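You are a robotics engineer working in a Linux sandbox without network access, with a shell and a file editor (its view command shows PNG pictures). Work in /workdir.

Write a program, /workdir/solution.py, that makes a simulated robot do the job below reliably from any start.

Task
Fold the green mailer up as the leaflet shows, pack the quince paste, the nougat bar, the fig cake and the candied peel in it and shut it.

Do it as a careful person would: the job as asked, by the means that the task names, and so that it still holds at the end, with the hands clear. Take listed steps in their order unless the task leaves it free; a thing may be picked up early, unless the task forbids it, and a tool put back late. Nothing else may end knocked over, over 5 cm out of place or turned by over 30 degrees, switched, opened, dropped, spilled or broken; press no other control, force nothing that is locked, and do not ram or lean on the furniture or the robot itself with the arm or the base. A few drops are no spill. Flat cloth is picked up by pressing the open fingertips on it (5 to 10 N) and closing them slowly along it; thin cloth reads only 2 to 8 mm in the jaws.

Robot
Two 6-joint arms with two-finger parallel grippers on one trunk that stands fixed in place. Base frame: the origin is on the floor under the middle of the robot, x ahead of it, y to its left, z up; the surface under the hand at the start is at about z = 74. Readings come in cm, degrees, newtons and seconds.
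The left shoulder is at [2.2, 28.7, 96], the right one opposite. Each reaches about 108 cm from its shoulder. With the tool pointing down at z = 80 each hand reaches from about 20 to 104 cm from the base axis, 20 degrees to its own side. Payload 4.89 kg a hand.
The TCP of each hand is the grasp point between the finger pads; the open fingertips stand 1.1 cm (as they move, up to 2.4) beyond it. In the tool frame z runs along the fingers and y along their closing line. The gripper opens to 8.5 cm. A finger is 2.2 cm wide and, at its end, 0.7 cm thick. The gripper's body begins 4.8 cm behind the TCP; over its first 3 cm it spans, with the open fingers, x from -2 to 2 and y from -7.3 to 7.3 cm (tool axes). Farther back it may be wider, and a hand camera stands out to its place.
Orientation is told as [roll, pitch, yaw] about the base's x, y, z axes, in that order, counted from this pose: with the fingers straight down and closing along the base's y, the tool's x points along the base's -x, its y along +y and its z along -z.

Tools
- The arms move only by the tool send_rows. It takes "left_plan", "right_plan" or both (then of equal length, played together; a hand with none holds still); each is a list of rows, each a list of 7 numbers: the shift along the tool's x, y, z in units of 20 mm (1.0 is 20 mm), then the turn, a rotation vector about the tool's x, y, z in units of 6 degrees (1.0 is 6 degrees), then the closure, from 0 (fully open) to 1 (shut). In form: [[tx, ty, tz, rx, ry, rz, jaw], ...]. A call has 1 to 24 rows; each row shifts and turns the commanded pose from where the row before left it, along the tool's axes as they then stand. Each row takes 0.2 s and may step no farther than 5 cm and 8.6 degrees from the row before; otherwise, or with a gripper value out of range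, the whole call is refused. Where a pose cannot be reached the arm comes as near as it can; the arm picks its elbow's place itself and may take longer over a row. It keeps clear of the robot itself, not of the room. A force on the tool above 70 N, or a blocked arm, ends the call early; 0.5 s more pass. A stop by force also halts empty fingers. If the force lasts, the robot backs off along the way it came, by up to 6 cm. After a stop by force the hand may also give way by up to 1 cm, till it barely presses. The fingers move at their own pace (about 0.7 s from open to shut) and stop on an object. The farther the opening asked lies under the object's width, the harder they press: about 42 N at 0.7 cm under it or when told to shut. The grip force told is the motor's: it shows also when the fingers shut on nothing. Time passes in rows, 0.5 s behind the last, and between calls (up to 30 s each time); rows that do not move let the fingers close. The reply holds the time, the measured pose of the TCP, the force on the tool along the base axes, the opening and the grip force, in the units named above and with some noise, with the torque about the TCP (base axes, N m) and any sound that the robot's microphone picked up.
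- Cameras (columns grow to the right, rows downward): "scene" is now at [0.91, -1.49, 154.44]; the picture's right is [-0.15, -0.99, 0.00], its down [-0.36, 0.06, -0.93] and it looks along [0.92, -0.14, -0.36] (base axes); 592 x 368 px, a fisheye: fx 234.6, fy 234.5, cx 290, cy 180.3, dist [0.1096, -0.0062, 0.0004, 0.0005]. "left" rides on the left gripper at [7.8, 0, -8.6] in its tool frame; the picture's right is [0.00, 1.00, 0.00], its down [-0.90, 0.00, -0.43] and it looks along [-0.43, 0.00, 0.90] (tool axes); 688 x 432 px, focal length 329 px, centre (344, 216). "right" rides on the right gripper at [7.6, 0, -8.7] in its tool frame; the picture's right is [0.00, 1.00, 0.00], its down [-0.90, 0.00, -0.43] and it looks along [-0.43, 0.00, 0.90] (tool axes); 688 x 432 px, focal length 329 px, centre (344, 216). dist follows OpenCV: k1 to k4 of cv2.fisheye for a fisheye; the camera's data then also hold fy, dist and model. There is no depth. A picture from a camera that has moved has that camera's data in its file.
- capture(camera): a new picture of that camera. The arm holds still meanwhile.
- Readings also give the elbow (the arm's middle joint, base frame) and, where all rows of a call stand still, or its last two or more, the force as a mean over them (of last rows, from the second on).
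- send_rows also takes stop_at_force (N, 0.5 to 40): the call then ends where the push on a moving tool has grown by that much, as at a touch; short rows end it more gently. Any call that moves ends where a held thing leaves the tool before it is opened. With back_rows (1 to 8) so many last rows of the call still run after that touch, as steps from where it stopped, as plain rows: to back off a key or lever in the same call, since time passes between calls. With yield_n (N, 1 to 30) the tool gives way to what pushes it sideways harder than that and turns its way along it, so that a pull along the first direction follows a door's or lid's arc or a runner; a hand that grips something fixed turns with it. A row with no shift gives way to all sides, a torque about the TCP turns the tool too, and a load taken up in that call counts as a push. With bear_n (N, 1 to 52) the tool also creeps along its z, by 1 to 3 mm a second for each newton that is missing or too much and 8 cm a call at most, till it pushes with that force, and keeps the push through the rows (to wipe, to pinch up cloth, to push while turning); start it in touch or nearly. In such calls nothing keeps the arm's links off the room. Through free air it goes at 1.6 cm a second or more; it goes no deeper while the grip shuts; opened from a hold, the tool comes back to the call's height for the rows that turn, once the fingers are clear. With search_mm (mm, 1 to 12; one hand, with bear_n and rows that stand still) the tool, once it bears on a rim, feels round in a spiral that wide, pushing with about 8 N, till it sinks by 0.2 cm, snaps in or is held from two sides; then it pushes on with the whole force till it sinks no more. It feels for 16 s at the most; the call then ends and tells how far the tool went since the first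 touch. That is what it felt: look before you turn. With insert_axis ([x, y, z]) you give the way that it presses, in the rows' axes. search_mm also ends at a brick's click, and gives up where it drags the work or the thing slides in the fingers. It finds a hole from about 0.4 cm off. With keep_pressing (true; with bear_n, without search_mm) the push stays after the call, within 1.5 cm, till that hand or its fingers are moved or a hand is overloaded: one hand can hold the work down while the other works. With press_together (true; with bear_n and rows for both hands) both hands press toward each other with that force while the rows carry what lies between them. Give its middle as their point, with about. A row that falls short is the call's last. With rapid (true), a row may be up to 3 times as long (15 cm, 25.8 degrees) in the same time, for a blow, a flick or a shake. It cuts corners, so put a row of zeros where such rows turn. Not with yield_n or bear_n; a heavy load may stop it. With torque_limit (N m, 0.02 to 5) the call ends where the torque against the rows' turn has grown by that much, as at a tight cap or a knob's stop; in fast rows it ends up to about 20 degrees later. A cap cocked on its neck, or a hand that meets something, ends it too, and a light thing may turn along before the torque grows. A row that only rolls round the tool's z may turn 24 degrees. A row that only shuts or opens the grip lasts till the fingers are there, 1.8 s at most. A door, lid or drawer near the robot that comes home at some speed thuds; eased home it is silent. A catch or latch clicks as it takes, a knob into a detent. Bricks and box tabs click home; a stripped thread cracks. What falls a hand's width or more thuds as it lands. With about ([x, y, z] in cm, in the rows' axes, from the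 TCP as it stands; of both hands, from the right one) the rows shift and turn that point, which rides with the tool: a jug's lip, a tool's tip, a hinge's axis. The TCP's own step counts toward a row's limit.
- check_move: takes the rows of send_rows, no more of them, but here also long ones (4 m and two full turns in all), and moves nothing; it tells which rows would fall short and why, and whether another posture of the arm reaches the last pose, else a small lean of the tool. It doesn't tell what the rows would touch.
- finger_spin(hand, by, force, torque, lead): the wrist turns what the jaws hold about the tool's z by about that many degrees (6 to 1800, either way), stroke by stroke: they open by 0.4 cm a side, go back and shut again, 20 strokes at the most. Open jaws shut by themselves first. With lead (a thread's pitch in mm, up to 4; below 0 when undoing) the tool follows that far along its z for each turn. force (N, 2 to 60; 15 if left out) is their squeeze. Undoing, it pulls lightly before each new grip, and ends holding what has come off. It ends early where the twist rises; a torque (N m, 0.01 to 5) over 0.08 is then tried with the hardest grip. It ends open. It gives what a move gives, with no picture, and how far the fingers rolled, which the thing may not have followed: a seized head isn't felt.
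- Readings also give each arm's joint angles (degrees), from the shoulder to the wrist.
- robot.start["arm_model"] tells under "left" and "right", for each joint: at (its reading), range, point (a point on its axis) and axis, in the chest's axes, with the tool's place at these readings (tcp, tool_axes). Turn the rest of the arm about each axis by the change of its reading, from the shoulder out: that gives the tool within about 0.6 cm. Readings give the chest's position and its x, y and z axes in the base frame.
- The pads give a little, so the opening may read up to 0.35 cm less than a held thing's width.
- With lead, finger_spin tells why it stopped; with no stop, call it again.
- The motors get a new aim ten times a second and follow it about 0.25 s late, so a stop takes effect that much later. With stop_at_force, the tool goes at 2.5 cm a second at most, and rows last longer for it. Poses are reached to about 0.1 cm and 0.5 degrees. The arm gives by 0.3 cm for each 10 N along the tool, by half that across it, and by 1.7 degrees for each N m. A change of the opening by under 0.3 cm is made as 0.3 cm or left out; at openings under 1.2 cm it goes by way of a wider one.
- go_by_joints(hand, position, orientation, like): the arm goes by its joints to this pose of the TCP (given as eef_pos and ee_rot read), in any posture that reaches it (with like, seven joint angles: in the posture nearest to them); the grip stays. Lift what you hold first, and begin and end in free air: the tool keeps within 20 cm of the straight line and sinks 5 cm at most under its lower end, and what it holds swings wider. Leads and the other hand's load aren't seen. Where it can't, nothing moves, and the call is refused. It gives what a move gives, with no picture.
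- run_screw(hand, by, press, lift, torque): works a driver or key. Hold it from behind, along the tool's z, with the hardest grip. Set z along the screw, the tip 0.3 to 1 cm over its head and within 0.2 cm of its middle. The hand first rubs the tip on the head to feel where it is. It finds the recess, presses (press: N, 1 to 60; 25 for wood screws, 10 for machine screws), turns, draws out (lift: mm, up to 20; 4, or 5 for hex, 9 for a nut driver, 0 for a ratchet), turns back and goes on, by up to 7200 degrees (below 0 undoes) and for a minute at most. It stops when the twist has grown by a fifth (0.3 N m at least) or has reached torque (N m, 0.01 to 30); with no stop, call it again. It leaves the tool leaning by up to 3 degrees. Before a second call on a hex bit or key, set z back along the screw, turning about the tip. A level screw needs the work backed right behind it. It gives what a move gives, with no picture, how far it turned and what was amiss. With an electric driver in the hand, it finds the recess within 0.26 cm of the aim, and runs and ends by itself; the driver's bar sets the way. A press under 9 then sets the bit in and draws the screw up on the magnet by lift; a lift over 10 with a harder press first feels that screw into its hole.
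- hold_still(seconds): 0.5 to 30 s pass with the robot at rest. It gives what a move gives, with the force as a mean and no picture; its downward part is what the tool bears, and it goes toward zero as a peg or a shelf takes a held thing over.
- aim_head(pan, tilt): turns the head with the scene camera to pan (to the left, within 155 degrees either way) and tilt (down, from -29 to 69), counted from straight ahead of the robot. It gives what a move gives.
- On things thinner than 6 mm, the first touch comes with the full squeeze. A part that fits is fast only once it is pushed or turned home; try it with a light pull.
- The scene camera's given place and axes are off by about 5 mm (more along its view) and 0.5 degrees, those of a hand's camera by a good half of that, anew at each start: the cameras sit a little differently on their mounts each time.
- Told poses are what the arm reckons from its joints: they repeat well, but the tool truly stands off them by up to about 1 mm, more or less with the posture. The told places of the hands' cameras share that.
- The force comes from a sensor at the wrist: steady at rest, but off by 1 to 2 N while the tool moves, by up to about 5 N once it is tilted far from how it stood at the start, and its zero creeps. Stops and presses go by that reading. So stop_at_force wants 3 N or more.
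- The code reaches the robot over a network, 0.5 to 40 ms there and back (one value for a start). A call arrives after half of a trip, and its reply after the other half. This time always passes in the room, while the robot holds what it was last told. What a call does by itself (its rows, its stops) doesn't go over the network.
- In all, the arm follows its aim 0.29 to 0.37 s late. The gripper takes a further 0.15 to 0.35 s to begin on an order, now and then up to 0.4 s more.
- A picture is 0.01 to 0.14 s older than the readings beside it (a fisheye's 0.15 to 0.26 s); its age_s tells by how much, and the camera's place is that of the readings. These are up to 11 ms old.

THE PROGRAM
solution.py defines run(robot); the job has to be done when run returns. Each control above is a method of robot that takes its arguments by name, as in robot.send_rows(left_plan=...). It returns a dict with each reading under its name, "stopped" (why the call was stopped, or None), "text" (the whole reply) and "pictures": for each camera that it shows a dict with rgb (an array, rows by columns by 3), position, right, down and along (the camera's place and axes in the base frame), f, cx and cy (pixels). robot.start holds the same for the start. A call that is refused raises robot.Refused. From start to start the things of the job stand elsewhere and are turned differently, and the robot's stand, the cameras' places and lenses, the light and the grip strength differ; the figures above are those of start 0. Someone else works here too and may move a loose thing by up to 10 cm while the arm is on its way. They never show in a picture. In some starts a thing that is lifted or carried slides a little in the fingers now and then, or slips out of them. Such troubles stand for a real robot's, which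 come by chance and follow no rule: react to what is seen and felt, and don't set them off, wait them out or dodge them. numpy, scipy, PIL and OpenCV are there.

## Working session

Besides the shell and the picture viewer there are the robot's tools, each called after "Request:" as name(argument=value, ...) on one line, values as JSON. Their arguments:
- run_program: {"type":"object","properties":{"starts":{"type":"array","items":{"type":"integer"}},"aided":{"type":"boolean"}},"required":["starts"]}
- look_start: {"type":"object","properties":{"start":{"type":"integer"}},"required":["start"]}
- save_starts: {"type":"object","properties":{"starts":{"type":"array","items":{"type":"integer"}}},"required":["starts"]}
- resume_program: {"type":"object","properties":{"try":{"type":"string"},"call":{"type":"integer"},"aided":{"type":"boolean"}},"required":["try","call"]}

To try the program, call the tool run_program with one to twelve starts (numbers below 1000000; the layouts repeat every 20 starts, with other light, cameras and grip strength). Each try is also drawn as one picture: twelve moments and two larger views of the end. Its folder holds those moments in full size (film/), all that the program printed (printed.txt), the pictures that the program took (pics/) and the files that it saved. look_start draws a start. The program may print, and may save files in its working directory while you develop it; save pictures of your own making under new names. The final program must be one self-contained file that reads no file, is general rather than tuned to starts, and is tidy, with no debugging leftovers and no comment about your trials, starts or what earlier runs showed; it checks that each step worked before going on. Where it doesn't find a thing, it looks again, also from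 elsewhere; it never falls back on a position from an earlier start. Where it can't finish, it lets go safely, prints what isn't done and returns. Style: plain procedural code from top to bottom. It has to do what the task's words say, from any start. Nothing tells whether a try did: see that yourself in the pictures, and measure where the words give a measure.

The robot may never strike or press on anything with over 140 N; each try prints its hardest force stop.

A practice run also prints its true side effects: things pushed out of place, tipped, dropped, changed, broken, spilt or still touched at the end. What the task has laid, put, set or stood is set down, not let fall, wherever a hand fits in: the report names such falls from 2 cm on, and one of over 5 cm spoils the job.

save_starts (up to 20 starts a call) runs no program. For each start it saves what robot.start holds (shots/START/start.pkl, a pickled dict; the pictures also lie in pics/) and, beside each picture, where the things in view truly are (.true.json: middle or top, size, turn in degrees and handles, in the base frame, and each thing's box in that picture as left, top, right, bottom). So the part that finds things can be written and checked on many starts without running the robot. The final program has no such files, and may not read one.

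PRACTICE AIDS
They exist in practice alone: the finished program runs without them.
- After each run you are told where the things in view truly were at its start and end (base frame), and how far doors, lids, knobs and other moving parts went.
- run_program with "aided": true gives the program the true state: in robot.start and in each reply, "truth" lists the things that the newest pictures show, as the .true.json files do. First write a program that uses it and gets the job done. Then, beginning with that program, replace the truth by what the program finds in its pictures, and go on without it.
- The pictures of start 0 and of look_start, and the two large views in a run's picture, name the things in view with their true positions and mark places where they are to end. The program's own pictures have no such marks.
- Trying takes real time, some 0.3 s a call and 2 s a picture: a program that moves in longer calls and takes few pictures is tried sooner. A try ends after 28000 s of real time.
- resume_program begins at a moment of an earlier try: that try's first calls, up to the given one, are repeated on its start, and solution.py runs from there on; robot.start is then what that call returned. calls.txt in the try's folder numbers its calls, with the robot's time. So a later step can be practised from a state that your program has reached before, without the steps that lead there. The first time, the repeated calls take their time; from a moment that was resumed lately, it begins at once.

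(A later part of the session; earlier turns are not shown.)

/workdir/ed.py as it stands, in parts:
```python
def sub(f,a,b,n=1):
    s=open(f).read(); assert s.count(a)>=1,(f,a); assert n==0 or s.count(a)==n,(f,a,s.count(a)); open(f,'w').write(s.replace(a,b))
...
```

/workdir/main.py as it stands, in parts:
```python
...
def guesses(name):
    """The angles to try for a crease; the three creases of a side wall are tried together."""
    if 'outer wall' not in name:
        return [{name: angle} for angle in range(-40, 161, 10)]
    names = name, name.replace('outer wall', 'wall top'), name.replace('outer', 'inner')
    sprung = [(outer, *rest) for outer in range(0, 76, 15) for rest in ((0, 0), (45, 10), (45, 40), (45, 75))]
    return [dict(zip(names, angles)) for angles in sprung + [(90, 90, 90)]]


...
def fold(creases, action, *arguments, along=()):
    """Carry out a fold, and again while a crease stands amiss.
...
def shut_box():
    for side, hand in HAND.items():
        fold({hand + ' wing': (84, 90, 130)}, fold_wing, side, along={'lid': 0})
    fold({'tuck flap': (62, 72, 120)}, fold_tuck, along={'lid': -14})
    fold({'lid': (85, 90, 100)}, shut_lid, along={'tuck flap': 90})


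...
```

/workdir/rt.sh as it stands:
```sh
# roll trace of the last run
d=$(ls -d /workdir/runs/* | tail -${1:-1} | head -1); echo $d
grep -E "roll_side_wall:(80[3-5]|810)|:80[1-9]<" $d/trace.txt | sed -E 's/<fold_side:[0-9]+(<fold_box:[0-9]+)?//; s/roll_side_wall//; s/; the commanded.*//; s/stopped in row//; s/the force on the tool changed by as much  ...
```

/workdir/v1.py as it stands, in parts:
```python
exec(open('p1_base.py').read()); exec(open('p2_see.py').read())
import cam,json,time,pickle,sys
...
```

```bash
cd /workdir && sh rt.sh
```

```text
/workdir/runs/056_start104
#209 [424] :802 |l -8.6 0.1 1.4 F -1 -0 -1 g2.69/2 |r 3.6 -5.7 2.7 F 0 0 2 g0.27/22
#210 [425] :802 |l -8.8 0.1 1.8 F 1 -1 -1 g2.30/1 |r 3.6 -5.7 2.7 F -1 1 1 g0.27/22  5 (left hand): LEFT
#211 [426] :802 |l -8.9 0.0 1.9 F -2 1 -1 g2.38/1 |r 3.5 -5.7 2.8 F 1 -0 0 g0.27/21
#212 [428] :802 |l -9.1 0.0 2.2 F -1 0 -3 g2.03/6 |r 3.5 -5.7 2.9 F 2 -0 3 g0.31/22
#213 [430] :802 |l -9.3 -0.0 2.6 F -0 0 -3 g1.64/8 |r 3.5 -5.7 2.9 F 0 0 4 g0.31/22
#214 [432] :803 |l -9.6 -0.0 2.8 F -2 1 -6 g0.97/19 |r 3.6 -5.7 3.0 F 3 -0 6 g0.31/22
#215 [436] :804 |l -9.5 0.2 1.0 F -2 -1 19 g0.94/15 |r 3.6 -5.7 2.7 F 2 0 -2 g0.31/22 heard: click, click
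#216 [439] set_jaws:188<:805 |l -9.5 0.2 1.0 F -0 -1 1 g1.95/0 |r 3.5 -5.7 2.8 F 0 1 0 g0.27/22
#217 [441] :806 |l -9.0 0.0 2.9 F -2 -0 -1 g1.99/1 |r 3.6 -5.7 2.8 F 2 1 1 g0.27/22
#218 [442] :807 |l -9.0 0.0 7.9 F -0 -1 0 g1.95/0 |r 3.5 -5.7 2.8 F 1 1 0 g0.27/22
#219 [444] :809 |l -9.4 0.0 7.0 F -1 -0 1 g0.00/22 |r 3.5 -5.7 2.8 F 1 1 -0 g0.27/22
#220 [446] :810 |l -9.3 0.0 6.2 F -1 -6 27 g0.00/17 |r 3.5 -5.7 2.7 F -0 1 -3 g0.27/22
#246 [495] :802 |l -3.5 -5.7 2.8 F 0 -1 -0 g0.27/22 |r 8.6 0.0 1.4 F -1 1 -1 g2.89/1
#247 [497] :802 |l -3.4 -5.7 2.9 F 1 -1 2 g0.27/22 |r 8.8 0.1 1.8 F -1 1 -4 g2.57/6
#248 [498] :802 |l -3.5 -5.7 3.0 F -0 -2 3 g0.27/22 |r 9.1 0.0 2.2 F -0 1 -4 g2.15/9
#249 [500] :802 |l -3.5 -5.7 3.0 F -1 -2 4 g0.31/22 |r 9.3 0.0 2.5 F 1 1 -4 g1.72/11
#250 [503] :803 |l -3.5 -5.7 3.1 F -2 -1 5 g0.27/22 |r 9.5 0.1 2.8 F 3 2 -7 g1.09/16
#251 [507] :804 |l -3.5 -5.7 2.8 F -2 -0 -3 g0.27/22 |r 9.5 0.2 1.0 F 4 -1 19 g0.97/15 heard: click, click
#252 [510] set_jaws:188<:805 |l -3.5 -5.7 2.8 F 0 -1 -0 g0.27/22 |r 9.6 0.2 1.1 F -0 1 -0 g1.95/0
#253 [512] :806 |l -3.5 -5.7 2.9 F -2 -1 0 g0.27/22 |r 9.0 0.0 2.9 F 2 1 -2 g1.99/1
#254 [513] :807 |l -3.5 -5.7 2.8 F -0 -1 -0 g0.27/22 |r 9.0 0.0 7.9 F 0 0 0 g1.95/0
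#255 [515] :809 |l -3.5 -5.7 2.8 F -0 -1 0 g0.27/22 |r 9.4 0.0 7.0 F 0 0 -0 g0.00/22
#256 [517] :810 |l -3.5 -5.7 2.8 F -0 0 -3 g0.27/22 |r 9.3 0.1 6.2 F -0 -6 26 g0.00/17
#229 [459] look place 55.2 0.3 -89.9 ag 0.97 clicks 2 FW=89/89 BW=87/87 lid=-18/-18 RFE=89/89 LFE=90/90 RBE=93/93 LBE=87/87 LOW=90/90 LWT=90/90 LIW=90/90
#265 [529] look place 55.4 0.3 -89.5 ag 0.96 clicks 4 ROW=91/91 RWT=90/90 RIW=90/90
```

```bash
cd /workdir && python3 - <<'E'
from ed import *
sub('p7_run.py',"fold({'lid': (85, 90, 100)}, shut_lid","fold({'lid': (85, 90, 180)}, shut_lid")
sub('p7_run.py',"(84, 90, 130)}, fold_wing","(81, 90, 130)}, fold_wing")
sub('p2_see.py',"""    if 'outer wall' not in name:
        return [{name: angle} for angle in range(-40, 161, 10)]""","""    if 'outer wall' not in name:
        return [{name: angle} for angle in range(-40, 91 if name == 'lid' else 161, 10)]""")
E
cat > build.sh <<'E'
cd /workdir; python3 - <<'P'
open('main.py','w').write('\n\n\n'.join(open(f).read().strip('\n') for f in 'p1_base.py p2_see.py p3_clear.py p4_fold.py p5_pack.py p6_lid.py p7_run.py'.split())+'\n')
P
E
sh build.sh; awk 'length>120{print FILENAME": "FNR": "length}' p*.py; echo "exec(compile(open('/workdir/dev.py').read(),'dev.py','exec'))" > solution.py
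```

```text
p2_see.py: 105: 122
p2_see.py: 253: 122
p3_clear.py: 88: 126
p3_clear.py: 99: 122
p4_fold.py: 38: 123
p4_fold.py: 217: 126
p5_pack.py: 25: 122
p7_run.py: 12: 122
p7_run.py: 13: 121
```

Request:
run_program(starts=[201,202,203,205,206,208,209,210,212,214,215,216], aided=true)

```text
start 201: the program ran to its end; ended at 822 s after 385 calls; force stops 0; side effects: none; picture: runs/057_start201/film.png
truly, at the start (base frame, cm): green mailer middle [67.0, -7.7, 74.1], turned -78.0 degrees; quince paste middle [69.3, 25.6, 74.9], turned 55.0 degrees; green mailer inside top [67.4, -7.6, 74.3], turned -78.0 degrees; nougat bar middle [80.3, 18.1, 74.8], turned 112.0 degrees; fig cake middle [87.9, -33.1, 74.9], turned 2.0 degrees; candied peel middle [76.6, -56.7, 74.8], turned -39.0 degrees; green mailer left inner wall middle [63.0, 11.0, 74.1], turned to 0.0 degrees (shut 90.0, open 0.0); green mailer left wall top middle [63.6, 7.9, 74.1], turned to 0.0 degrees (shut 90.0, open 0.0); green mailer right inner wall middle [71.1, -26.4, 74.1], turned to 0.0 degrees (shut 90.0, open 0.0); green mailer right front ear middle [61.3, -21.2, 74.1], turned to -0.0 degrees (shut 90.0, open 0.0); green mailer right wall top middle [70.4, -23.3, 74.1], turned to 0.0 degrees (shut 90.0, open 0.0); green mailer left outer wall middle [64.3, 4.7, 74.1], turned to -0.0 degrees (shut 90.0, open 0.0); green mailer left back ear middle [72.7, 5.8, 74.1], turned to 0.0 degrees (shut 90.0, open 0.0); green mailer right outer wall middle [69.7, -20.2, 74.1], turned to -0.0 degrees (shut 90.0, open 0.0); green mailer left front ear middle [56.2, 2.2, 74.1], turned to -0.0 degrees (shut 90.0, open 0.0); green mailer left lid wing middle [81.4, 6.5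, 74.1], turned to 0.0 degrees (shut 90.0, open 0.0)
truly, at the end (base frame, cm): green mailer left wall top middle [63.0, 9.9, 80.0], turned to 89.2 degrees (shut 90.0, open 0.0); green mailer right wall top middle [63.5, -9.1, 79.9], turned to 91.1 degrees (shut 90.0, open 0.0); green mailer left lid wing middle [63.1, 9.1, 77.6], turned to 91.5 degrees (shut 90.0, open 0.0); green mailer right lid wing middle [63.5, -8.2, 77.6], turned to 92.7 degrees (shut 90.0, open 0.0); green mailer left outer wall middle [63.0, 10.3, 77.1], turned to 89.5 degrees (shut 90.0, open 0.0); green mailer right outer wall middle [63.5, -9.4, 77.1], turned to 89.5 degrees (shut 90.0, open 0.0); green mailer left inner wall middle [63.0, 9.6, 77.1], turned to 90.1 degrees (shut 90.0, open 0.0); green mailer right inner wall middle [63.5, -8.7, 77.1], turned to 88.2 degrees (shut 90.0, open 0.0); green mailer lid middle [63.3, 0.4, 79.7], turned to 91.3 degrees (shut 90.0, open 0.0); green mailer front wall middle [57.6, 0.3, 77.0], turned to 89.3 degrees (shut 90.0, open 0.0); green mailer tuck flap middle [57.9, 0.3, 76.9], turned to 88.2 degrees (shut 90.0, open 0.0); green mailer back wall middle [68.8, 0.6, 77.1], turned to 91.1 degrees (shut 90.0, open 0.0)
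truly, parts that move: green mailer left inner wall turns from 90 (shut) to 0 (open) degrees: 0 at the start, 0 to 111 on the way, 90.1 at the end; green mailer left wall top turns from 90 (shut) to 0 (open) degrees: 0 at the start, -0.6 to 92 on the way, 89.2 at the end; green mailer right inner wall turns from 90 (shut) to 0 (open) degrees: 0 at the start, 0 to 111 on the way, 88.2 at the end; green mailer right front ear turns from 90 (shut) to 0 (open) degrees: -0 at the start, -20.1 to 151 on the way, 89.5 at the end; green mailer right wall top turns from 90 (shut) to 0 (open) degrees: 0 at the start, 0 to 99.4 on the way, 91.1 at the end; green mailer left outer wall turns from 90 (shut) to 0 (open) degrees: -0 at the start, -0 to 90.4 on the way, 89.5 at the end; green mailer left back ear turns from 90 (shut) to 0 (open) degrees: 0 at the start, -50.1 to 146.7 on the way, 89.5 at the end; green mailer right outer wall turns from 90 (shut) to 0 (open) degrees: -0 at the start, -0 to 90.4 on the way, 89.5 at the end
The mailer is folded, packed and shut.

start 202: the program ran to its end; ended at 561 s after 286 calls; force stops 0; side effects: none; picture: runs/057_start202/film.png
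truly, at the start (base frame, cm): green mailer middle [66.0, -10.1, 74.1], turned -91.0 degrees; quince paste middle [71.8, 21.7, 74.9], turned 14.0 degrees; green mailer inside top [66.4, -10.1, 74.3], turned -91.0 degrees; nougat bar middle [87.4, 9.5, 74.8], turned -157.0 degrees; fig cake middle [55.8, -45.0, 74.9], turned -163.0 degrees; candied peel middle [66.6, -39.1, 74.8], turned -16.0 degrees; green mailer left inner wall middle [66.3, 9.1, 74.1], turned to 0.0 degrees (shut 90.0, open 0.0); green mailer left front ear middle [57.8, 2.0, 74.1], turned to -0.0 degrees (shut 90.0, open 0.0); green mailer left wall top middle [66.3, 5.9, 74.1], turned to 0.0 degrees (shut 90.0, open 0.0); green mailer left outer wall middle [66.2, 2.7, 74.1], turned to -0.0 degrees (shut 90.0, open 0.0); green mailer right front ear middle [57.4, -21.9, 74.1], turned to -0.0 degrees (shut 90.0, open 0.0); green mailer left back ear middle [74.6, 1.8, 74.1], turned to 0.0 degrees (shut 90.0, open 0.0); green mailer right inner wall middle [65.7, -29.2, 74.1], turned to 0.0 degrees (shut 90.0, open 0.0); green mailer right wall top middle [65.8, -26.1, 74.1], turned to 0.0 degrees (shut 90.0, open 0.0); green mailer front wall middle [57.5, -10.0, 74.1], turned to 0.0 degrees (shut 90.0, open 0.0); green mailer right outer wall middle [65.8, -22.8, 74.1], turned to -0.0 degrees (shut 90.0, open 0.0)
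truly, at the end (base frame, cm): green mailer middle [57.9, -0.2, 74.1], turned -92.0 degrees; quince paste middle [66.1, 38.2, 74.9], turned 14.0 degrees; green mailer inside top [58.3, -0.2, 74.3], turned -92.0 degrees; nougat bar middle [77.7, 37.9, 74.8], turned -157.0 degrees; fig cake middle [55.8, -45.0, 74.9], turned -163.0 degrees; candied peel middle [66.6, -39.1, 74.8], turned -16.0 degrees; green mailer right lid wing middle [66.6, -11.3, 84.9], turned to 0.0 degrees (shut 90.0, open 0.0); green mailer left lid wing middle [67.2, 10.4, 84.9], turned to 0.1 degrees (shut 90.0, open 0.0); green mailer left inner wall middle [58.2, 10.5, 80.2], turned to 65.6 degrees (shut 90.0, open 0.0); green mailer left wall top middle [58.3, 13.2, 79.0], turned to 45.6 degrees (shut 90.0, open 0.0); green mailer tuck flap middle [70.5, -0.6, 91.9], turned to -0.1 degrees (shut 90.0, open 0.0); green mailer lid middle [66.8, -0.5, 84.8], turned to -20.6 degrees (shut 90.0, open 0.0); green mailer right front ear middle [54.2, -9.8, 77.2], turned to 86.5 degrees (shut 90.0, open 0.0); green mailer left front ear middle [54.7, 9.5, 77.2], turned to 85.8 degrees (shut 90.0, open 0.0); green mailer right back ear middle [61.2, -10.0, 77.2], turned to 84.4 degrees (shut 90.0, open 0.0); green mailer left outer wall middle [58.2, 11.4, 76.4], turned to 50.9 degrees (shut 90.0, open 0.0)
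truly, parts that move: green mailer left inner wall turns from 90 (shut) to 0 (open) degrees: 0 at the start, 0 to 110.8 on the way, 65.6 at the end; green mailer left front ear turns from 90 (shut) to 0 (open) degrees: -0 at the start, -16.4 to 146.1 on the way, 85.8 at the end; green mailer left wall top turns from 90 (shut) to 0 (open) degrees: 0 at the start, -0.6 to 88.7 on the way, 45.6 at the end; green mailer left outer wall turns from 90 (shut) to 0 (open) degrees: -0 at the start, -0 to 90.4 on the way, 50.9 at the end; green mailer right front ear turns from 90 (shut) to 0 (open) degrees: -0 at the start, -16.4 to 147.7 on the way, 86.5 at the end; green mailer left back ear turns from 90 (shut) to 0 (open) degrees: 0 at the start, -48.3 to 144.9 on the way, 83.9 at the end; green mailer right inner wall turns from 90 (shut) to 0 (open) degrees: 0 at the start, 0 to 0.2 on the way, 0.1 at the end; green mailer right wall top turns from 90 (shut) to 0 (open) degrees: 0 at the start, 0 to 0.9 on the way, 0.8 at the end
Not done: fold the mailer, pack it, shut it (not folded as it should be: left outer wall).

start 203: the program ran to its end; ended at 800 s after 387 calls; force stops 0; side effects: none; picture: runs/057_start203/film.png
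truly, at the start (base frame, cm): green mailer middle [70.7, -9.6, 74.1], turned -99.0 degrees; quince paste middle [75.2, 21.0, 74.9], turned 39.0 degrees; green mailer inside top [71.1, -9.7, 74.3], turned -99.0 degrees; nougat bar middle [63.7, 29.5, 74.8], turned -138.0 degrees; fig cake middle [59.0, -34.9, 74.9], turned -1.0 degrees; candied peel middle [71.8, -39.5, 74.8], turned 150.0 degrees; green mailer right inner wall middle [67.9, -28.6, 74.1], turned to 0.0 degrees (shut 90.0, open 0.0); green mailer left front ear middle [64.1, 3.5, 74.1], turned to -0.0 degrees (shut 90.0, open 0.0); green mailer left inner wall middle [73.5, 9.3, 74.1], turned to 0.0 degrees (shut 90.0, open 0.0); green mailer left wall top middle [73.1, 6.2, 74.1], turned to 0.0 degrees (shut 90.0, open 0.0); green mailer right wall top middle [68.3, -25.4, 74.1], turned to 0.0 degrees (shut 90.0, open 0.0); green mailer left outer wall middle [72.6, 3.0, 74.1], turned to -0.0 degrees (shut 90.0, open 0.0); green mailer right outer wall middle [68.8, -22.2, 74.1], turned to -0.0 degrees (shut 90.0, open 0.0); green mailer right front ear middle [60.6, -20.2, 74.1], turned to -0.0 degrees (shut 90.0, open 0.0); green mailer right back ear middle [77.2, -22.7, 74.1], turned to 0.0 degrees (shut 90.0, open 0.0); green mailer left back ear middle [80.8, 1.0, 74.1], turned to 0.0 degrees (shut 90.0, open 0.0)
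truly, at the end (base frame, cm): green mailer middle [62.8, 0.1, 74.1], turned -90.0 degrees; quince paste middle [65.4, 4.2, 75.2], turned 90.0 degrees; green mailer inside top [63.2, 0.1, 74.3], turned -90.0 degrees; nougat bar middle [60.9, 3.7, 75.1], turned -90.0 degrees; fig cake middle [60.7, -4.2, 75.2], turned -89.0 degrees; candied peel middle [65.3, -3.7, 75.1], turned 92.0 degrees; green mailer left lid wing middle [68.4, 11.0, 85.5], turned to 0.0 degrees (shut 90.0, open 0.0); green mailer right lid wing middle [66.4, -8.5, 85.5], turned to 90.9 degrees (shut 90.0, open 0.0); green mailer tuck flap middle [68.4, 0.1, 93.5], turned to -0.3 degrees (shut 90.0, open 0.0); green mailer right wall top middle [62.8, -9.4, 80.0], turned to 89.9 degrees (shut 90.0, open 0.0); green mailer left wall top middle [62.7, 9.6, 80.0], turned to 87.8 degrees (shut 90.0, open 0.0); green mailer lid middle [68.4, 0.1, 85.4], turned to 0.4 degrees (shut 90.0, open 0.0); green mailer right outer wall middle [62.8, -9.7, 77.1], turned to 89.5 degrees (shut 90.0, open 0.0); green mailer left outer wall middle [62.7, 10.0, 77.1], turned to 89.5 degrees (shut 90.0, open 0.0); green mailer right inner wall middle [62.8, -9.0, 77.1], turned to 89.4 degrees (shut 90.0, open 0.0); green mailer left inner wall middle [62.7, 9.2, 77.1], turned to 91.5 degrees (shut 90.0, open 0.0)
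truly, parts that move: green mailer right inner wall turns from 90 (shut) to 0 (open) degrees: 0 at the start, 0 to 110.7 on the way, 89.4 at the end; green mailer left front ear turns from 90 (shut) to 0 (open) degrees: -0 at the start, -18.2 to 148.6 on the way, 89.5 at the end; green mailer left inner wall turns from 90 (shut) to 0 (open) degrees: 0 at the start, 0 to 110.9 on the way, 91.5 at the end; green mailer left wall top turns from 90 (shut) to 0 (open) degrees: 0 at the start, -0.7 to 95.1 on the way, 87.8 at the end; green mailer right wall top turns from 90 (shut) to 0 (open) degrees: 0 at the start, 0 to 99.2 on the way, 89.9 at the end; green mailer left outer wall turns from 90 (shut) to 0 (open) degrees: -0 at the start, -0 to 90.4 on the way, 89.5 at the end; green mailer right outer wall turns from 90 (shut) to 0 (open) degrees: -0 at the start, -0 to 90.4 on the way, 89.5 at the end; green mailer right front ear turns from 90 (shut) to 0 (open) degrees: -0 at the start, -18.2 to 146.8 on the way, 89.5 at the end
Backing off: stopped in row 14 (left hand): the held thing left the tool; the commanded pose is now the measured one
Not done: shut it (not folded as it should be: right wing).

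start 205: the program ran to its end; ended at 799 s after 383 calls; force stops 0; side effects: none; picture: runs/057_start205/film.png
truly, at the start (base frame, cm): green mailer middle [57.8, -10.8, 74.1], turned -82.0 degrees; quince paste middle [76.1, 16.1, 74.9], turned -89.0 degrees; green mailer inside top [58.2, -10.8, 74.3], turned -82.0 degrees; nougat bar middle [64.8, 33.2, 74.8], turned -113.0 degrees; fig cake middle [74.1, -36.8, 74.9], turned -157.0 degrees; candied peel middle [75.7, -26.1, 74.8], turned -18.0 degrees; green mailer right inner wall middle [60.4, -29.8, 74.1], turned to 0.0 degrees (shut 90.0, open 0.0); green mailer right wall top middle [60.0, -26.7, 74.1], turned to 0.0 degrees (shut 90.0, open 0.0); green mailer right outer wall middle [59.5, -23.4, 74.1], turned to -0.0 degrees (shut 90.0, open 0.0); green mailer right back ear middle [67.7, -21.5, 74.1], turned to 0.0 degrees (shut 90.0, open 0.0); green mailer right front ear middle [51.1, -23.8, 74.1], turned to -0.0 degrees (shut 90.0, open 0.0); green mailer right lid wing middle [76.1, -19.2, 74.1], turned to 0.0 degrees (shut 90.0, open 0.0); green mailer back wall middle [66.3, -9.6, 74.1], turned to -0.0 degrees (shut 90.0, open 0.0); green mailer left inner wall middle [55.2, 8.2, 74.1], turned to 0.0 degrees (shut 90.0, open 0.0); green mailer left wall top middle [55.6, 5.0, 74.1], turned to 0.0 degrees (shut 90.0, open 0.0); green mailer lid middle [74.6, -8.5, 74.1], turned to -0.0 degrees (shut 90.0, open 0.0)
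truly, at the end (base frame, cm): green mailer left wall top middle [55.2, 10.3, 80.0], turned to 86.9 degrees (shut 90.0, open 0.0); green mailer right wall top middle [56.1, -8.8, 79.9], turned to 92.5 degrees (shut 90.0, open 0.0); green mailer right lid wing middle [56.1, -7.9, 77.6], turned to 91.6 degrees (shut 90.0, open 0.0); green mailer left lid wing middle [55.2, 9.4, 77.6], turned to 91.3 degrees (shut 90.0, open 0.0); green mailer right outer wall middle [56.2, -9.1, 77.1], turned to 89.5 degrees (shut 90.0, open 0.0); green mailer left outer wall middle [55.1, 10.6, 77.1], turned to 89.5 degrees (shut 90.0, open 0.0); green mailer left inner wall middle [55.2, 9.9, 77.1], turned to 92.3 degrees (shut 90.0, open 0.0); green mailer right inner wall middle [56.1, -8.4, 77.1], turned to 86.8 degrees (shut 90.0, open 0.0); green mailer lid middle [55.7, 0.7, 79.7], turned to 91.1 degrees (shut 90.0, open 0.0); green mailer front wall middle [50.0, 0.4, 77.0], turned to 89.2 degrees (shut 90.0, open 0.0); green mailer tuck flap middle [50.3, 0.5, 76.9], turned to 88.4 degrees (shut 90.0, open 0.0); green mailer back wall middle [61.2, 1.0, 77.1], turned to 91.3 degrees (shut 90.0, open 0.0)
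truly, parts that move: green mailer right inner wall turns from 90 (shut) to 0 (open) degrees: 0 at the start, 0 to 110.4 on the way, 86.8 at the end; green mailer right wall top turns from 90 (shut) to 0 (open) degrees: 0 at the start, 0 to 99.2 on the way, 92.5 at the end; green mailer right outer wall turns from 90 (shut) to 0 (open) degrees: -0 at the start, -0 to 90.4 on the way, 89.5 at the end; green mailer right back ear turns from 90 (shut) to 0 (open) degrees: 0 at the start, -50.1 to 142.6 on the way, 89.5 at the end; green mailer right front ear turns from 90 (shut) to 0 (open) degrees: -0 at the start, -19.9 to 150.9 on the way, 89.5 at the end; green mailer right lid wing turns from 90 (shut) to 0 (open) degrees: 0 at the start, 0 to 156.1 on the way, 91.6 at the end; green mailer back wall turns from 90 (shut) to 0 (open) degrees: -0 at the start, -0 to 153.6 on the way, 91.3 at the end; green mailer left inner wall turns from 90 (shut) to 0 (open) degrees: 0 at the start, 0 to 110.6 on the way, 92.3 at the end
The mailer is folded, packed and shut.

start 206: the program ran to its end; ended at 832 s after 392 calls; force stops 0; side effects: none; picture: runs/057_start206/film.png
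truly, at the start (base frame, cm): green mailer middle [57.0, 0.5, 74.1], turned -111.0 degrees; quince paste middle [62.9, 36.0, 74.9], turned 55.0 degrees; green mailer inside top [57.3, 0.4, 74.3], turned -111.0 degrees; nougat bar middle [87.6, 29.7, 74.8], turned -152.0 degrees; fig cake middle [49.9, -27.2, 74.9], turned -69.0 degrees; candied peel middle [68.0, -28.1, 74.8], turned -7.0 degrees; green mailer left inner wall middle [63.8, 18.4, 74.1], turned to 0.0 degrees (shut 90.0, open 0.0); green mailer left wall top middle [62.7, 15.5, 74.1], turned to 0.0 degrees (shut 90.0, open 0.0); green mailer right back ear middle [60.6, -13.7, 74.1], turned to 0.0 degrees (shut 90.0, open 0.0); green mailer right wall top middle [51.3, -14.4, 74.1], turned to 0.0 degrees (shut 90.0, open 0.0); green mailer right inner wall middle [50.2, -17.4, 74.1], turned to 0.0 degrees (shut 90.0, open 0.0); green mailer right outer wall middle [52.4, -11.4, 74.1], turned to -0.0 degrees (shut 90.0, open 0.0); green mailer left outer wall middle [61.5, 12.4, 74.1], turned to -0.0 degrees (shut 90.0, open 0.0); green mailer right lid wing middle [69.0, -15.7, 74.1], turned to 0.0 degrees (shut 90.0, open 0.0); green mailer left front ear middle [53.4, 14.7, 74.1], turned to -0.0 degrees (shut 90.0, open 0.0); green mailer left back ear middle [69.1, 8.7, 74.1], turned to 0.0 degrees (shut 90.0, open 0.0)
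truly, at the end (base frame, cm): green mailer right wall top middle [53.2, -9.5, 80.0], turned to 87.8 degrees (shut 90.0, open 0.0); green mailer left wall top middle [54.5, 9.5, 79.9], turned to 92.5 degrees (shut 90.0, open 0.0); green mailer right lid wing middle [53.3, -8.6, 77.6], turned to 92.8 degrees (shut 90.0, open 0.0); green mailer left lid wing middle [54.5, 8.6, 77.6], turned to 92.5 degrees (shut 90.0, open 0.0); green mailer right outer wall middle [53.1, -9.9, 77.1], turned to 89.5 degrees (shut 90.0, open 0.0); green mailer left outer wall middle [54.5, 9.8, 77.1], turned to 89.5 degrees (shut 90.0, open 0.0); green mailer right inner wall middle [53.2, -9.2, 77.1], turned to 91.5 degrees (shut 90.0, open 0.0); green mailer left inner wall middle [54.5, 9.1, 77.1], turned to 86.8 degrees (shut 90.0, open 0.0); green mailer lid middle [53.9, 0.0, 79.7], turned to 91.1 degrees (shut 90.0, open 0.0); green mailer front wall middle [48.2, 0.4, 77.0], turned to 89.1 degrees (shut 90.0, open 0.0); green mailer tuck flap middle [48.5, 0.3, 76.9], turned to 88.5 degrees (shut 90.0, open 0.0); green mailer back wall middle [59.4, -0.4, 77.1], turned to 91.3 degrees (shut 90.0, open 0.0)
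truly, parts that move: green mailer left inner wall turns from 90 (shut) to 0 (open) degrees: 0 at the start, 0 to 110.7 on the way, 86.8 at the end; green mailer left wall top turns from 90 (shut) to 0 (open) degrees: 0 at the start, -0.8 to 97.8 on the way, 92.5 at the end; green mailer right back ear turns from 90 (shut) to 0 (open) degrees: 0 at the start, -53.6 to 145.6 on the way, 89.5 at the end; green mailer right wall top turns from 90 (shut) to 0 (open) degrees: 0 at the start, 0 to 99.6 on the way, 87.8 at the end; green mailer right inner wall turns from 90 (shut) to 0 (open) degrees: 0 at the start, 0 to 109.6 on the way, 91.5 at the end; green mailer right outer wall turns from 90 (shut) to 0 (open) degrees: -0 at the start, -0 to 90.4 on the way, 89.5 at the end; green mailer left outer wall turns from 90 (shut) to 0 (open) degrees: -0 at the start, -0.1 to 90.4 on the way, 89.5 at the end; green mailer right lid wing turns from 90 (shut) to 0 (open) degrees: 0 at the start, 0 to 157.7 on the way, 92.8 at the end
The mailer is folded, packed and shut.

start 208: the program ran to its end; ended at 33 s after 33 calls; force stops 0; side effects: none; picture: runs/057_start208/film.png
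truly, at the start (base frame, cm): green mailer middle [62.8, 10.3, 74.1], turned -115.0 degrees; quince paste middle [82.5, 41.5, 74.9], turned 51.0 degrees; green mailer inside top [63.1, 10.1, 74.3], turned -115.0 degrees; nougat bar middle [88.8, 21.8, 74.8], turned 49.0 degrees; fig cake middle [59.5, -25.9, 74.9], turned -89.0 degrees; candied peel middle [78.1, -14.7, 74.8], turned 59.0 degrees; green mailer left front ear middle [60.1, 24.7, 74.1], turned to -0.0 degrees (shut 90.0, open 0.0); green mailer left inner wall middle [70.7, 27.7, 74.1], turned to 0.0 degrees (shut 90.0, open 0.0); green mailer left wall top middle [69.4, 24.8, 74.1], turned to 0.0 degrees (shut 90.0, open 0.0); green mailer right lid wing middle [73.8, -6.6, 74.1], turned to 0.0 degrees (shut 90.0, open 0.0); green mailer left outer wall middle [68.1, 21.9, 74.1], turned to -0.0 degrees (shut 90.0, open 0.0); green mailer right back ear middle [65.5, -4.1, 74.1], turned to 0.0 degrees (shut 90.0, open 0.0); green mailer right inner wall middle [54.8, -7.1, 74.1], turned to 0.0 degrees (shut 90.0, open 0.0); green mailer right wall top middle [56.1, -4.3, 74.1], turned to 0.0 degrees (shut 90.0, open 0.0); green mailer front wall middle [55.0, 13.8, 74.1], turned to 0.0 degrees (shut 90.0, open 0.0); green mailer right outer wall middle [57.5, -1.3, 74.1], turned to -0.0 degrees (shut 90.0, open 0.0)
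truly, at the end (base frame, cm): green mailer middle [62.8, 10.3, 74.1], turned -115.0 degrees; quince paste middle [82.5, 41.5, 74.9], turned 51.0 degrees; green mailer inside top [63.1, 10.1, 74.3], turned -115.0 degrees; nougat bar middle [88.8, 21.8, 74.8], turned 49.0 degrees; fig cake middle [59.5, -25.9, 74.9], turned -89.0 degrees; candied peel middle [78.1, -14.7, 74.8], turned 59.0 degrees; green mailer left outer wall middle [68.1, 21.9, 74.1], turned to -0.0 degrees (shut 90.0, open 0.0); green mailer left wall top middle [69.4, 24.8, 74.1], turned to 0.0 degrees (shut 90.0, open 0.0); green mailer left back ear middle [75.4, 17.7, 74.1], turned to 0.0 degrees (shut 90.0, open 0.0); green mailer back wall middle [70.6, 6.7, 74.1], turned to -0.0 degrees (shut 90.0, open 0.0); green mailer left front ear middle [60.1, 24.7, 74.1], turned to -0.0 degrees (shut 90.0, open 0.0); green mailer front wall middle [55.0, 13.8, 74.1], turned to 0.0 degrees (shut 90.0, open 0.0); green mailer right back ear middle [65.5, -4.1, 74.1], turned to 0.0 degrees (shut 90.0, open 0.0); green mailer right lid wing middle [73.8, -6.6, 74.1], turned to 0.0 degrees (shut 90.0, open 0.0); green mailer left inner wall middle [70.7, 27.7, 74.1], turned to 0.0 degrees (shut 90.0, open 0.0); green mailer right inner wall middle [54.8, -7.1, 74.1], turned to 0.0 degrees (shut 90.0, open 0.0)
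truly, parts that move: green mailer left front ear turns from 90 (shut) to 0 (open) degrees: -0 at the start, -0 to -0 on the way, -0 at the end; green mailer left inner wall turns from 90 (shut) to 0 (open) degrees: 0 at the start, 0 to 0 on the way, 0 at the end; green mailer left wall top turns from 90 (shut) to 0 (open) degrees: 0 at the start, 0 to 0 on the way, 0 at the end; green mailer right lid wing turns from 90 (shut) to 0 (open) degrees: 0 at the start, 0 to 0 on the way, 0 at the end; green mailer left outer wall turns from 90 (shut) to 0 (open) degrees: -0 at the start, -0 to -0 on the way, -0 at the end; green mailer right back ear turns from 90 (shut) to 0 (open) degrees: 0 at the start, 0 to 0 on the way, 0 at the end; green mailer right inner wall turns from 90 (shut) to 0 (open) degrees: 0 at the start, 0 to 0 on the way, 0 at the end; green mailer right wall top turns from 90 (shut) to 0 (open) degrees: 0 at the start, 0 to 0 on the way, 0 at the end
Not done: make room, fold the mailer, pack it, shut it (not found: quince paste).

start 209: the program ran to its end; ended at 853 s after 415 calls; force stops 0; side effects: none; picture: runs/057_start209/film.png
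truly, at the start (base frame, cm): green mailer middle [71.4, 10.8, 74.1], turned -35.0 degrees; quince paste middle [69.4, 40.1, 74.9], turned -168.0 degrees; green mailer inside top [71.6, 11.1, 74.3], turned -35.0 degrees; nougat bar middle [78.6, 47.9, 74.8], turned 165.0 degrees; fig cake middle [60.2, -17.9, 74.9], turned -171.0 degrees; candied peel middle [88.0, -13.4, 74.8], turned 122.0 degrees; green mailer right front ear middle [76.5, -2.9, 74.1], turned to -0.0 degrees (shut 90.0, open 0.0); green mailer left lid wing middle [72.1, 31.0, 74.1], turned to 0.0 degrees (shut 90.0, open 0.0); green mailer left back ear middle [66.3, 24.5, 74.1], turned to 0.0 degrees (shut 90.0, open 0.0); green mailer front wall middle [66.6, 3.8, 74.1], turned to 0.0 degrees (shut 90.0, open 0.0); green mailer right wall top middle [84.6, 1.7, 74.1], turned to 0.0 degrees (shut 90.0, open 0.0); green mailer right inner wall middle [87.2, -0.1, 74.1], turned to 0.0 degrees (shut 90.0, open 0.0); green mailer left inner wall middle [55.6, 21.7, 74.1], turned to 0.0 degrees (shut 90.0, open 0.0); green mailer lid middle [81.0, 24.8, 74.1], turned to -0.0 degrees (shut 90.0, open 0.0); green mailer right outer wall middle [81.9, 3.6, 74.1], turned to -0.0 degrees (shut 90.0, open 0.0); green mailer tuck flap middle [85.6, 31.4, 74.1], turned to -0.0 degrees (shut 90.0, open 0.0)
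truly, at the end (base frame, cm): green mailer right wall top middle [62.6, -9.3, 80.0], turned to 89.3 degrees (shut 90.0, open 0.0); green mailer left wall top middle [62.2, 9.7, 80.0], turned to 89.9 degrees (shut 90.0, open 0.0); green mailer right lid wing middle [62.6, -8.4, 77.6], turned to 93.0 degrees (shut 90.0, open 0.0); green mailer left lid wing middle [62.3, 8.9, 77.6], turned to 90.8 degrees (shut 90.0, open 0.0); green mailer right outer wall middle [62.6, -9.7, 77.1], turned to 89.5 degrees (shut 90.0, open 0.0); green mailer right inner wall middle [62.6, -8.9, 77.1], turned to 90.0 degrees (shut 90.0, open 0.0); green mailer left outer wall middle [62.2, 10.0, 77.1], turned to 89.5 degrees (shut 90.0, open 0.0); green mailer left inner wall middle [62.2, 9.3, 77.1], turned to 89.4 degrees (shut 90.0, open 0.0); green mailer lid middle [62.4, 0.2, 79.7], turned to 91.1 degrees (shut 90.0, open 0.0); green mailer front wall middle [56.7, 0.1, 77.0], turned to 89.1 degrees (shut 90.0, open 0.0); green mailer tuck flap middle [57.0, 0.1, 76.9], turned to 88.5 degrees (shut 90.0, open 0.0); green mailer back wall middle [68.0, 0.3, 77.1], turned to 91.3 degrees (shut 90.0, open 0.0)
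truly, parts that move: green mailer right front ear turns from 90 (shut) to 0 (open) degrees: -0 at the start, -22.2 to 147.6 on the way, 89.5 at the end; green mailer left lid wing turns from 90 (shut) to 0 (open) degrees: 0 at the start, 0 to 154.3 on the way, 90.8 at the end; green mailer left back ear turns from 90 (shut) to 0 (open) degrees: 0 at the start, -51.4 to 148.1 on the way, 89.5 at the end; green mailer front wall turns from 90 (shut) to 0 (open) degrees: 0 at the start, 0 to 144.3 on the way, 89.1 at the end; green mailer right wall top turns from 90 (shut) to 0 (open) degrees: 0 at the start, 0 to 99.4 on the way, 89.3 at the end; green mailer right inner wall turns from 90 (shut) to 0 (open) degrees: 0 at the start, 0 to 109.4 on the way, 90 at the end; green mailer left inner wall turns from 90 (shut) to 0 (open) degrees: 0 at the start, 0 to 111.3 on the way, 89.4 at the end; green mailer lid turns from 90 (shut) to 0 (open) degrees: -0 at the start, -42.7 to 91.1 on the way, 91.1 at the end
Backing off: stopped in row 5 (right hand): the held thing left the tool; the commanded pose is now the measured one
The mailer is folded, packed and shut.

start 210: the program ran to its end; ended at 849 s after 401 calls; force stops 0; side effects: none; picture: runs/057_start210/film.png
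truly, at the start (base frame, cm): green mailer middle [65.8, 8.8, 74.1], turned -96.0 degrees; quince paste middle [62.2, 42.5, 74.9], turned 165.0 degrees; green mailer inside top [66.2, 8.8, 74.3], turned -96.0 degrees; nougat bar middle [83.1, 28.2, 74.8], turned 66.0 degrees; fig cake middle [56.4, -20.1, 74.9], turned -91.0 degrees; candied peel middle [61.3, -30.5, 74.8], turned 104.0 degrees; green mailer left inner wall middle [67.9, 27.9, 74.1], turned to 0.0 degrees (shut 90.0, open 0.0); green mailer right inner wall middle [63.7, -10.2, 74.1], turned to 0.0 degrees (shut 90.0, open 0.0); green mailer left wall top middle [67.6, 24.7, 74.1], turned to 0.0 degrees (shut 90.0, open 0.0); green mailer right wall top middle [64.0, -7.1, 74.1], turned to 0.0 degrees (shut 90.0, open 0.0); green mailer right outer wall middle [64.4, -3.8, 74.1], turned to -0.0 degrees (shut 90.0, open 0.0); green mailer left outer wall middle [67.2, 21.5, 74.1], turned to -0.0 degrees (shut 90.0, open 0.0); green mailer left front ear middle [58.8, 21.7, 74.1], turned to -0.0 degrees (shut 90.0, open 0.0); green mailer right front ear middle [56.1, -2.2, 74.1], turned to -0.0 degrees (shut 90.0, open 0.0); green mailer right back ear middle [72.9, -4.0, 74.1], turned to 0.0 degrees (shut 90.0, open 0.0); green mailer left back ear middle [75.5, 19.8, 74.1], turned to 0.0 degrees (shut 90.0, open 0.0)
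truly, at the end (base frame, cm): green mailer right wall top middle [58.1, -9.5, 80.0], turned to 89.8 degrees (shut 90.0, open 0.0); green mailer left wall top middle [58.8, 9.6, 80.0], turned to 86.8 degrees (shut 90.0, open 0.0); green mailer right lid wing middle [58.1, -8.6, 77.6], turned to 91.5 degrees (shut 90.0, open 0.0); green mailer left lid wing middle [58.8, 8.7, 77.6], turned to 91.9 degrees (shut 90.0, open 0.0); green mailer right outer wall middle [58.0, -9.8, 77.1], turned to 89.5 degrees (shut 90.0, open 0.0); green mailer left outer wall middle [58.8, 9.9, 77.1], turned to 89.5 degrees (shut 90.0, open 0.0); green mailer right inner wall middle [58.1, -9.1, 77.1], turned to 89.5 degrees (shut 90.0, open 0.0); green mailer left inner wall middle [58.8, 9.2, 77.1], turned to 92.5 degrees (shut 90.0, open 0.0); green mailer lid middle [58.5, 0.0, 79.7], turned to 91.1 degrees (shut 90.0, open 0.0); green mailer front wall middle [52.7, 0.3, 77.0], turned to 89.2 degrees (shut 90.0, open 0.0); green mailer tuck flap middle [53.0, 0.3, 76.9], turned to 88.4 degrees (shut 90.0, open 0.0); green mailer back wall middle [64.0, -0.2, 77.1], turned to 91.3 degrees (shut 90.0, open 0.0)
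truly, parts that move: green mailer left inner wall turns from 90 (shut) to 0 (open) degrees: 0 at the start, 0 to 110.9 on the way, 92.5 at the end; green mailer right inner wall turns from 90 (shut) to 0 (open) degrees: 0 at the start, 0 to 110.6 on the way, 89.5 at the end; green mailer left wall top turns from 90 (shut) to 0 (open) degrees: 0 at the start, -0.7 to 92 on the way, 86.8 at the end; green mailer right wall top turns from 90 (shut) to 0 (open) degrees: 0 at the start, 0 to 99.4 on the way, 89.8 at the end; green mailer right outer wall turns from 90 (shut) to 0 (open) degrees: -0 at the start, -0 to 90.4 on the way, 89.5 at the end; green mailer left outer wall turns from 90 (shut) to 0 (open) degrees: -0 at the start, -0 to 90.4 on the way, 89.5 at the end; green mailer left front ear turns from 90 (shut) to 0 (open) degrees: -0 at the start, -19.3 to 150.3 on the way, 89.5 at the end; green mailer right front ear turns from 90 (shut) to 0 (open) degrees: -0 at the start, -19.3 to 146.1 on the way, 89.5 at the end
The mailer is folded, packed and shut.

start 212: the program ran to its end; ended at 889 s after 420 calls; force stops 0; side effects: none; picture: runs/057_start212/film.png
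truly, at the start (base frame, cm): green mailer middle [76.7, 18.1, 74.1], turned -147.0 degrees; quince paste middle [83.4, 51.2, 74.9], turned 43.0 degrees; green mailer inside top [76.9, 17.8, 74.3], turned -147.0 degrees; nougat bar middle [73.6, 40.9, 74.8], turned 13.0 degrees; fig cake middle [73.3, -20.4, 74.9], turned 114.0 degrees; candied peel middle [86.3, -22.6, 74.8], turned 138.0 degrees; green mailer right inner wall middle [60.7, 7.5, 74.1], turned to 0.0 degrees (shut 90.0, open 0.0); green mailer left front ear middle [82.0, 31.7, 74.1], turned to -0.0 degrees (shut 90.0, open 0.0); green mailer front wall middle [72.0, 25.2, 74.1], turned to 0.0 degrees (shut 90.0, open 0.0); green mailer right wall top middle [63.3, 9.3, 74.1], turned to 0.0 degrees (shut 90.0, open 0.0); green mailer right back ear middle [71.3, 4.5, 74.1], turned to 0.0 degrees (shut 90.0, open 0.0); green mailer right lid wing middle [77.0, -2.1, 74.1], turned to 0.0 degrees (shut 90.0, open 0.0); green mailer right outer wall middle [66.0, 11.1, 74.1], turned to -0.0 degrees (shut 90.0, open 0.0); green mailer right front ear middle [62.0, 18.5, 74.1], turned to -0.0 degrees (shut 90.0, open 0.0); green mailer left outer wall middle [87.3, 25.1, 74.1], turned to -0.0 degrees (shut 90.0, open 0.0); green mailer left wall top middle [90.0, 26.9, 74.1], turned to 0.0 degrees (shut 90.0, open 0.0)
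truly, at the end (base frame, cm): green mailer right wall top middle [62.0, -9.3, 80.0], turned to 90.2 degrees (shut 90.0, open 0.0); green mailer left wall top middle [62.3, 9.7, 79.9], turned to 92.3 degrees (shut 90.0, open 0.0); green mailer right lid wing middle [62.0, -8.4, 77.6], turned to 91.4 degrees (shut 90.0, open 0.0); green mailer left lid wing middle [62.3, 8.8, 77.6], turned to 91.6 degrees (shut 90.0, open 0.0); green mailer right outer wall middle [62.0, -9.6, 77.1], turned to 89.5 degrees (shut 90.0, open 0.0); green mailer left outer wall middle [62.3, 10.1, 77.1], turned to 89.5 degrees (shut 90.0, open 0.0); green mailer right inner wall middle [62.0, -8.9, 77.1], turned to 89.1 degrees (shut 90.0, open 0.0); green mailer left inner wall middle [62.3, 9.3, 77.1], turned to 87.0 degrees (shut 90.0, open 0.0); green mailer lid middle [62.2, 0.2, 79.7], turned to 91.1 degrees (shut 90.0, open 0.0); green mailer front wall middle [56.4, 0.3, 77.0], turned to 89.1 degrees (shut 90.0, open 0.0); green mailer tuck flap middle [56.7, 0.3, 76.9], turned to 88.5 degrees (shut 90.0, open 0.0); green mailer back wall middle [67.7, 0.1, 77.1], turned to 91.3 degrees (shut 90.0, open 0.0)
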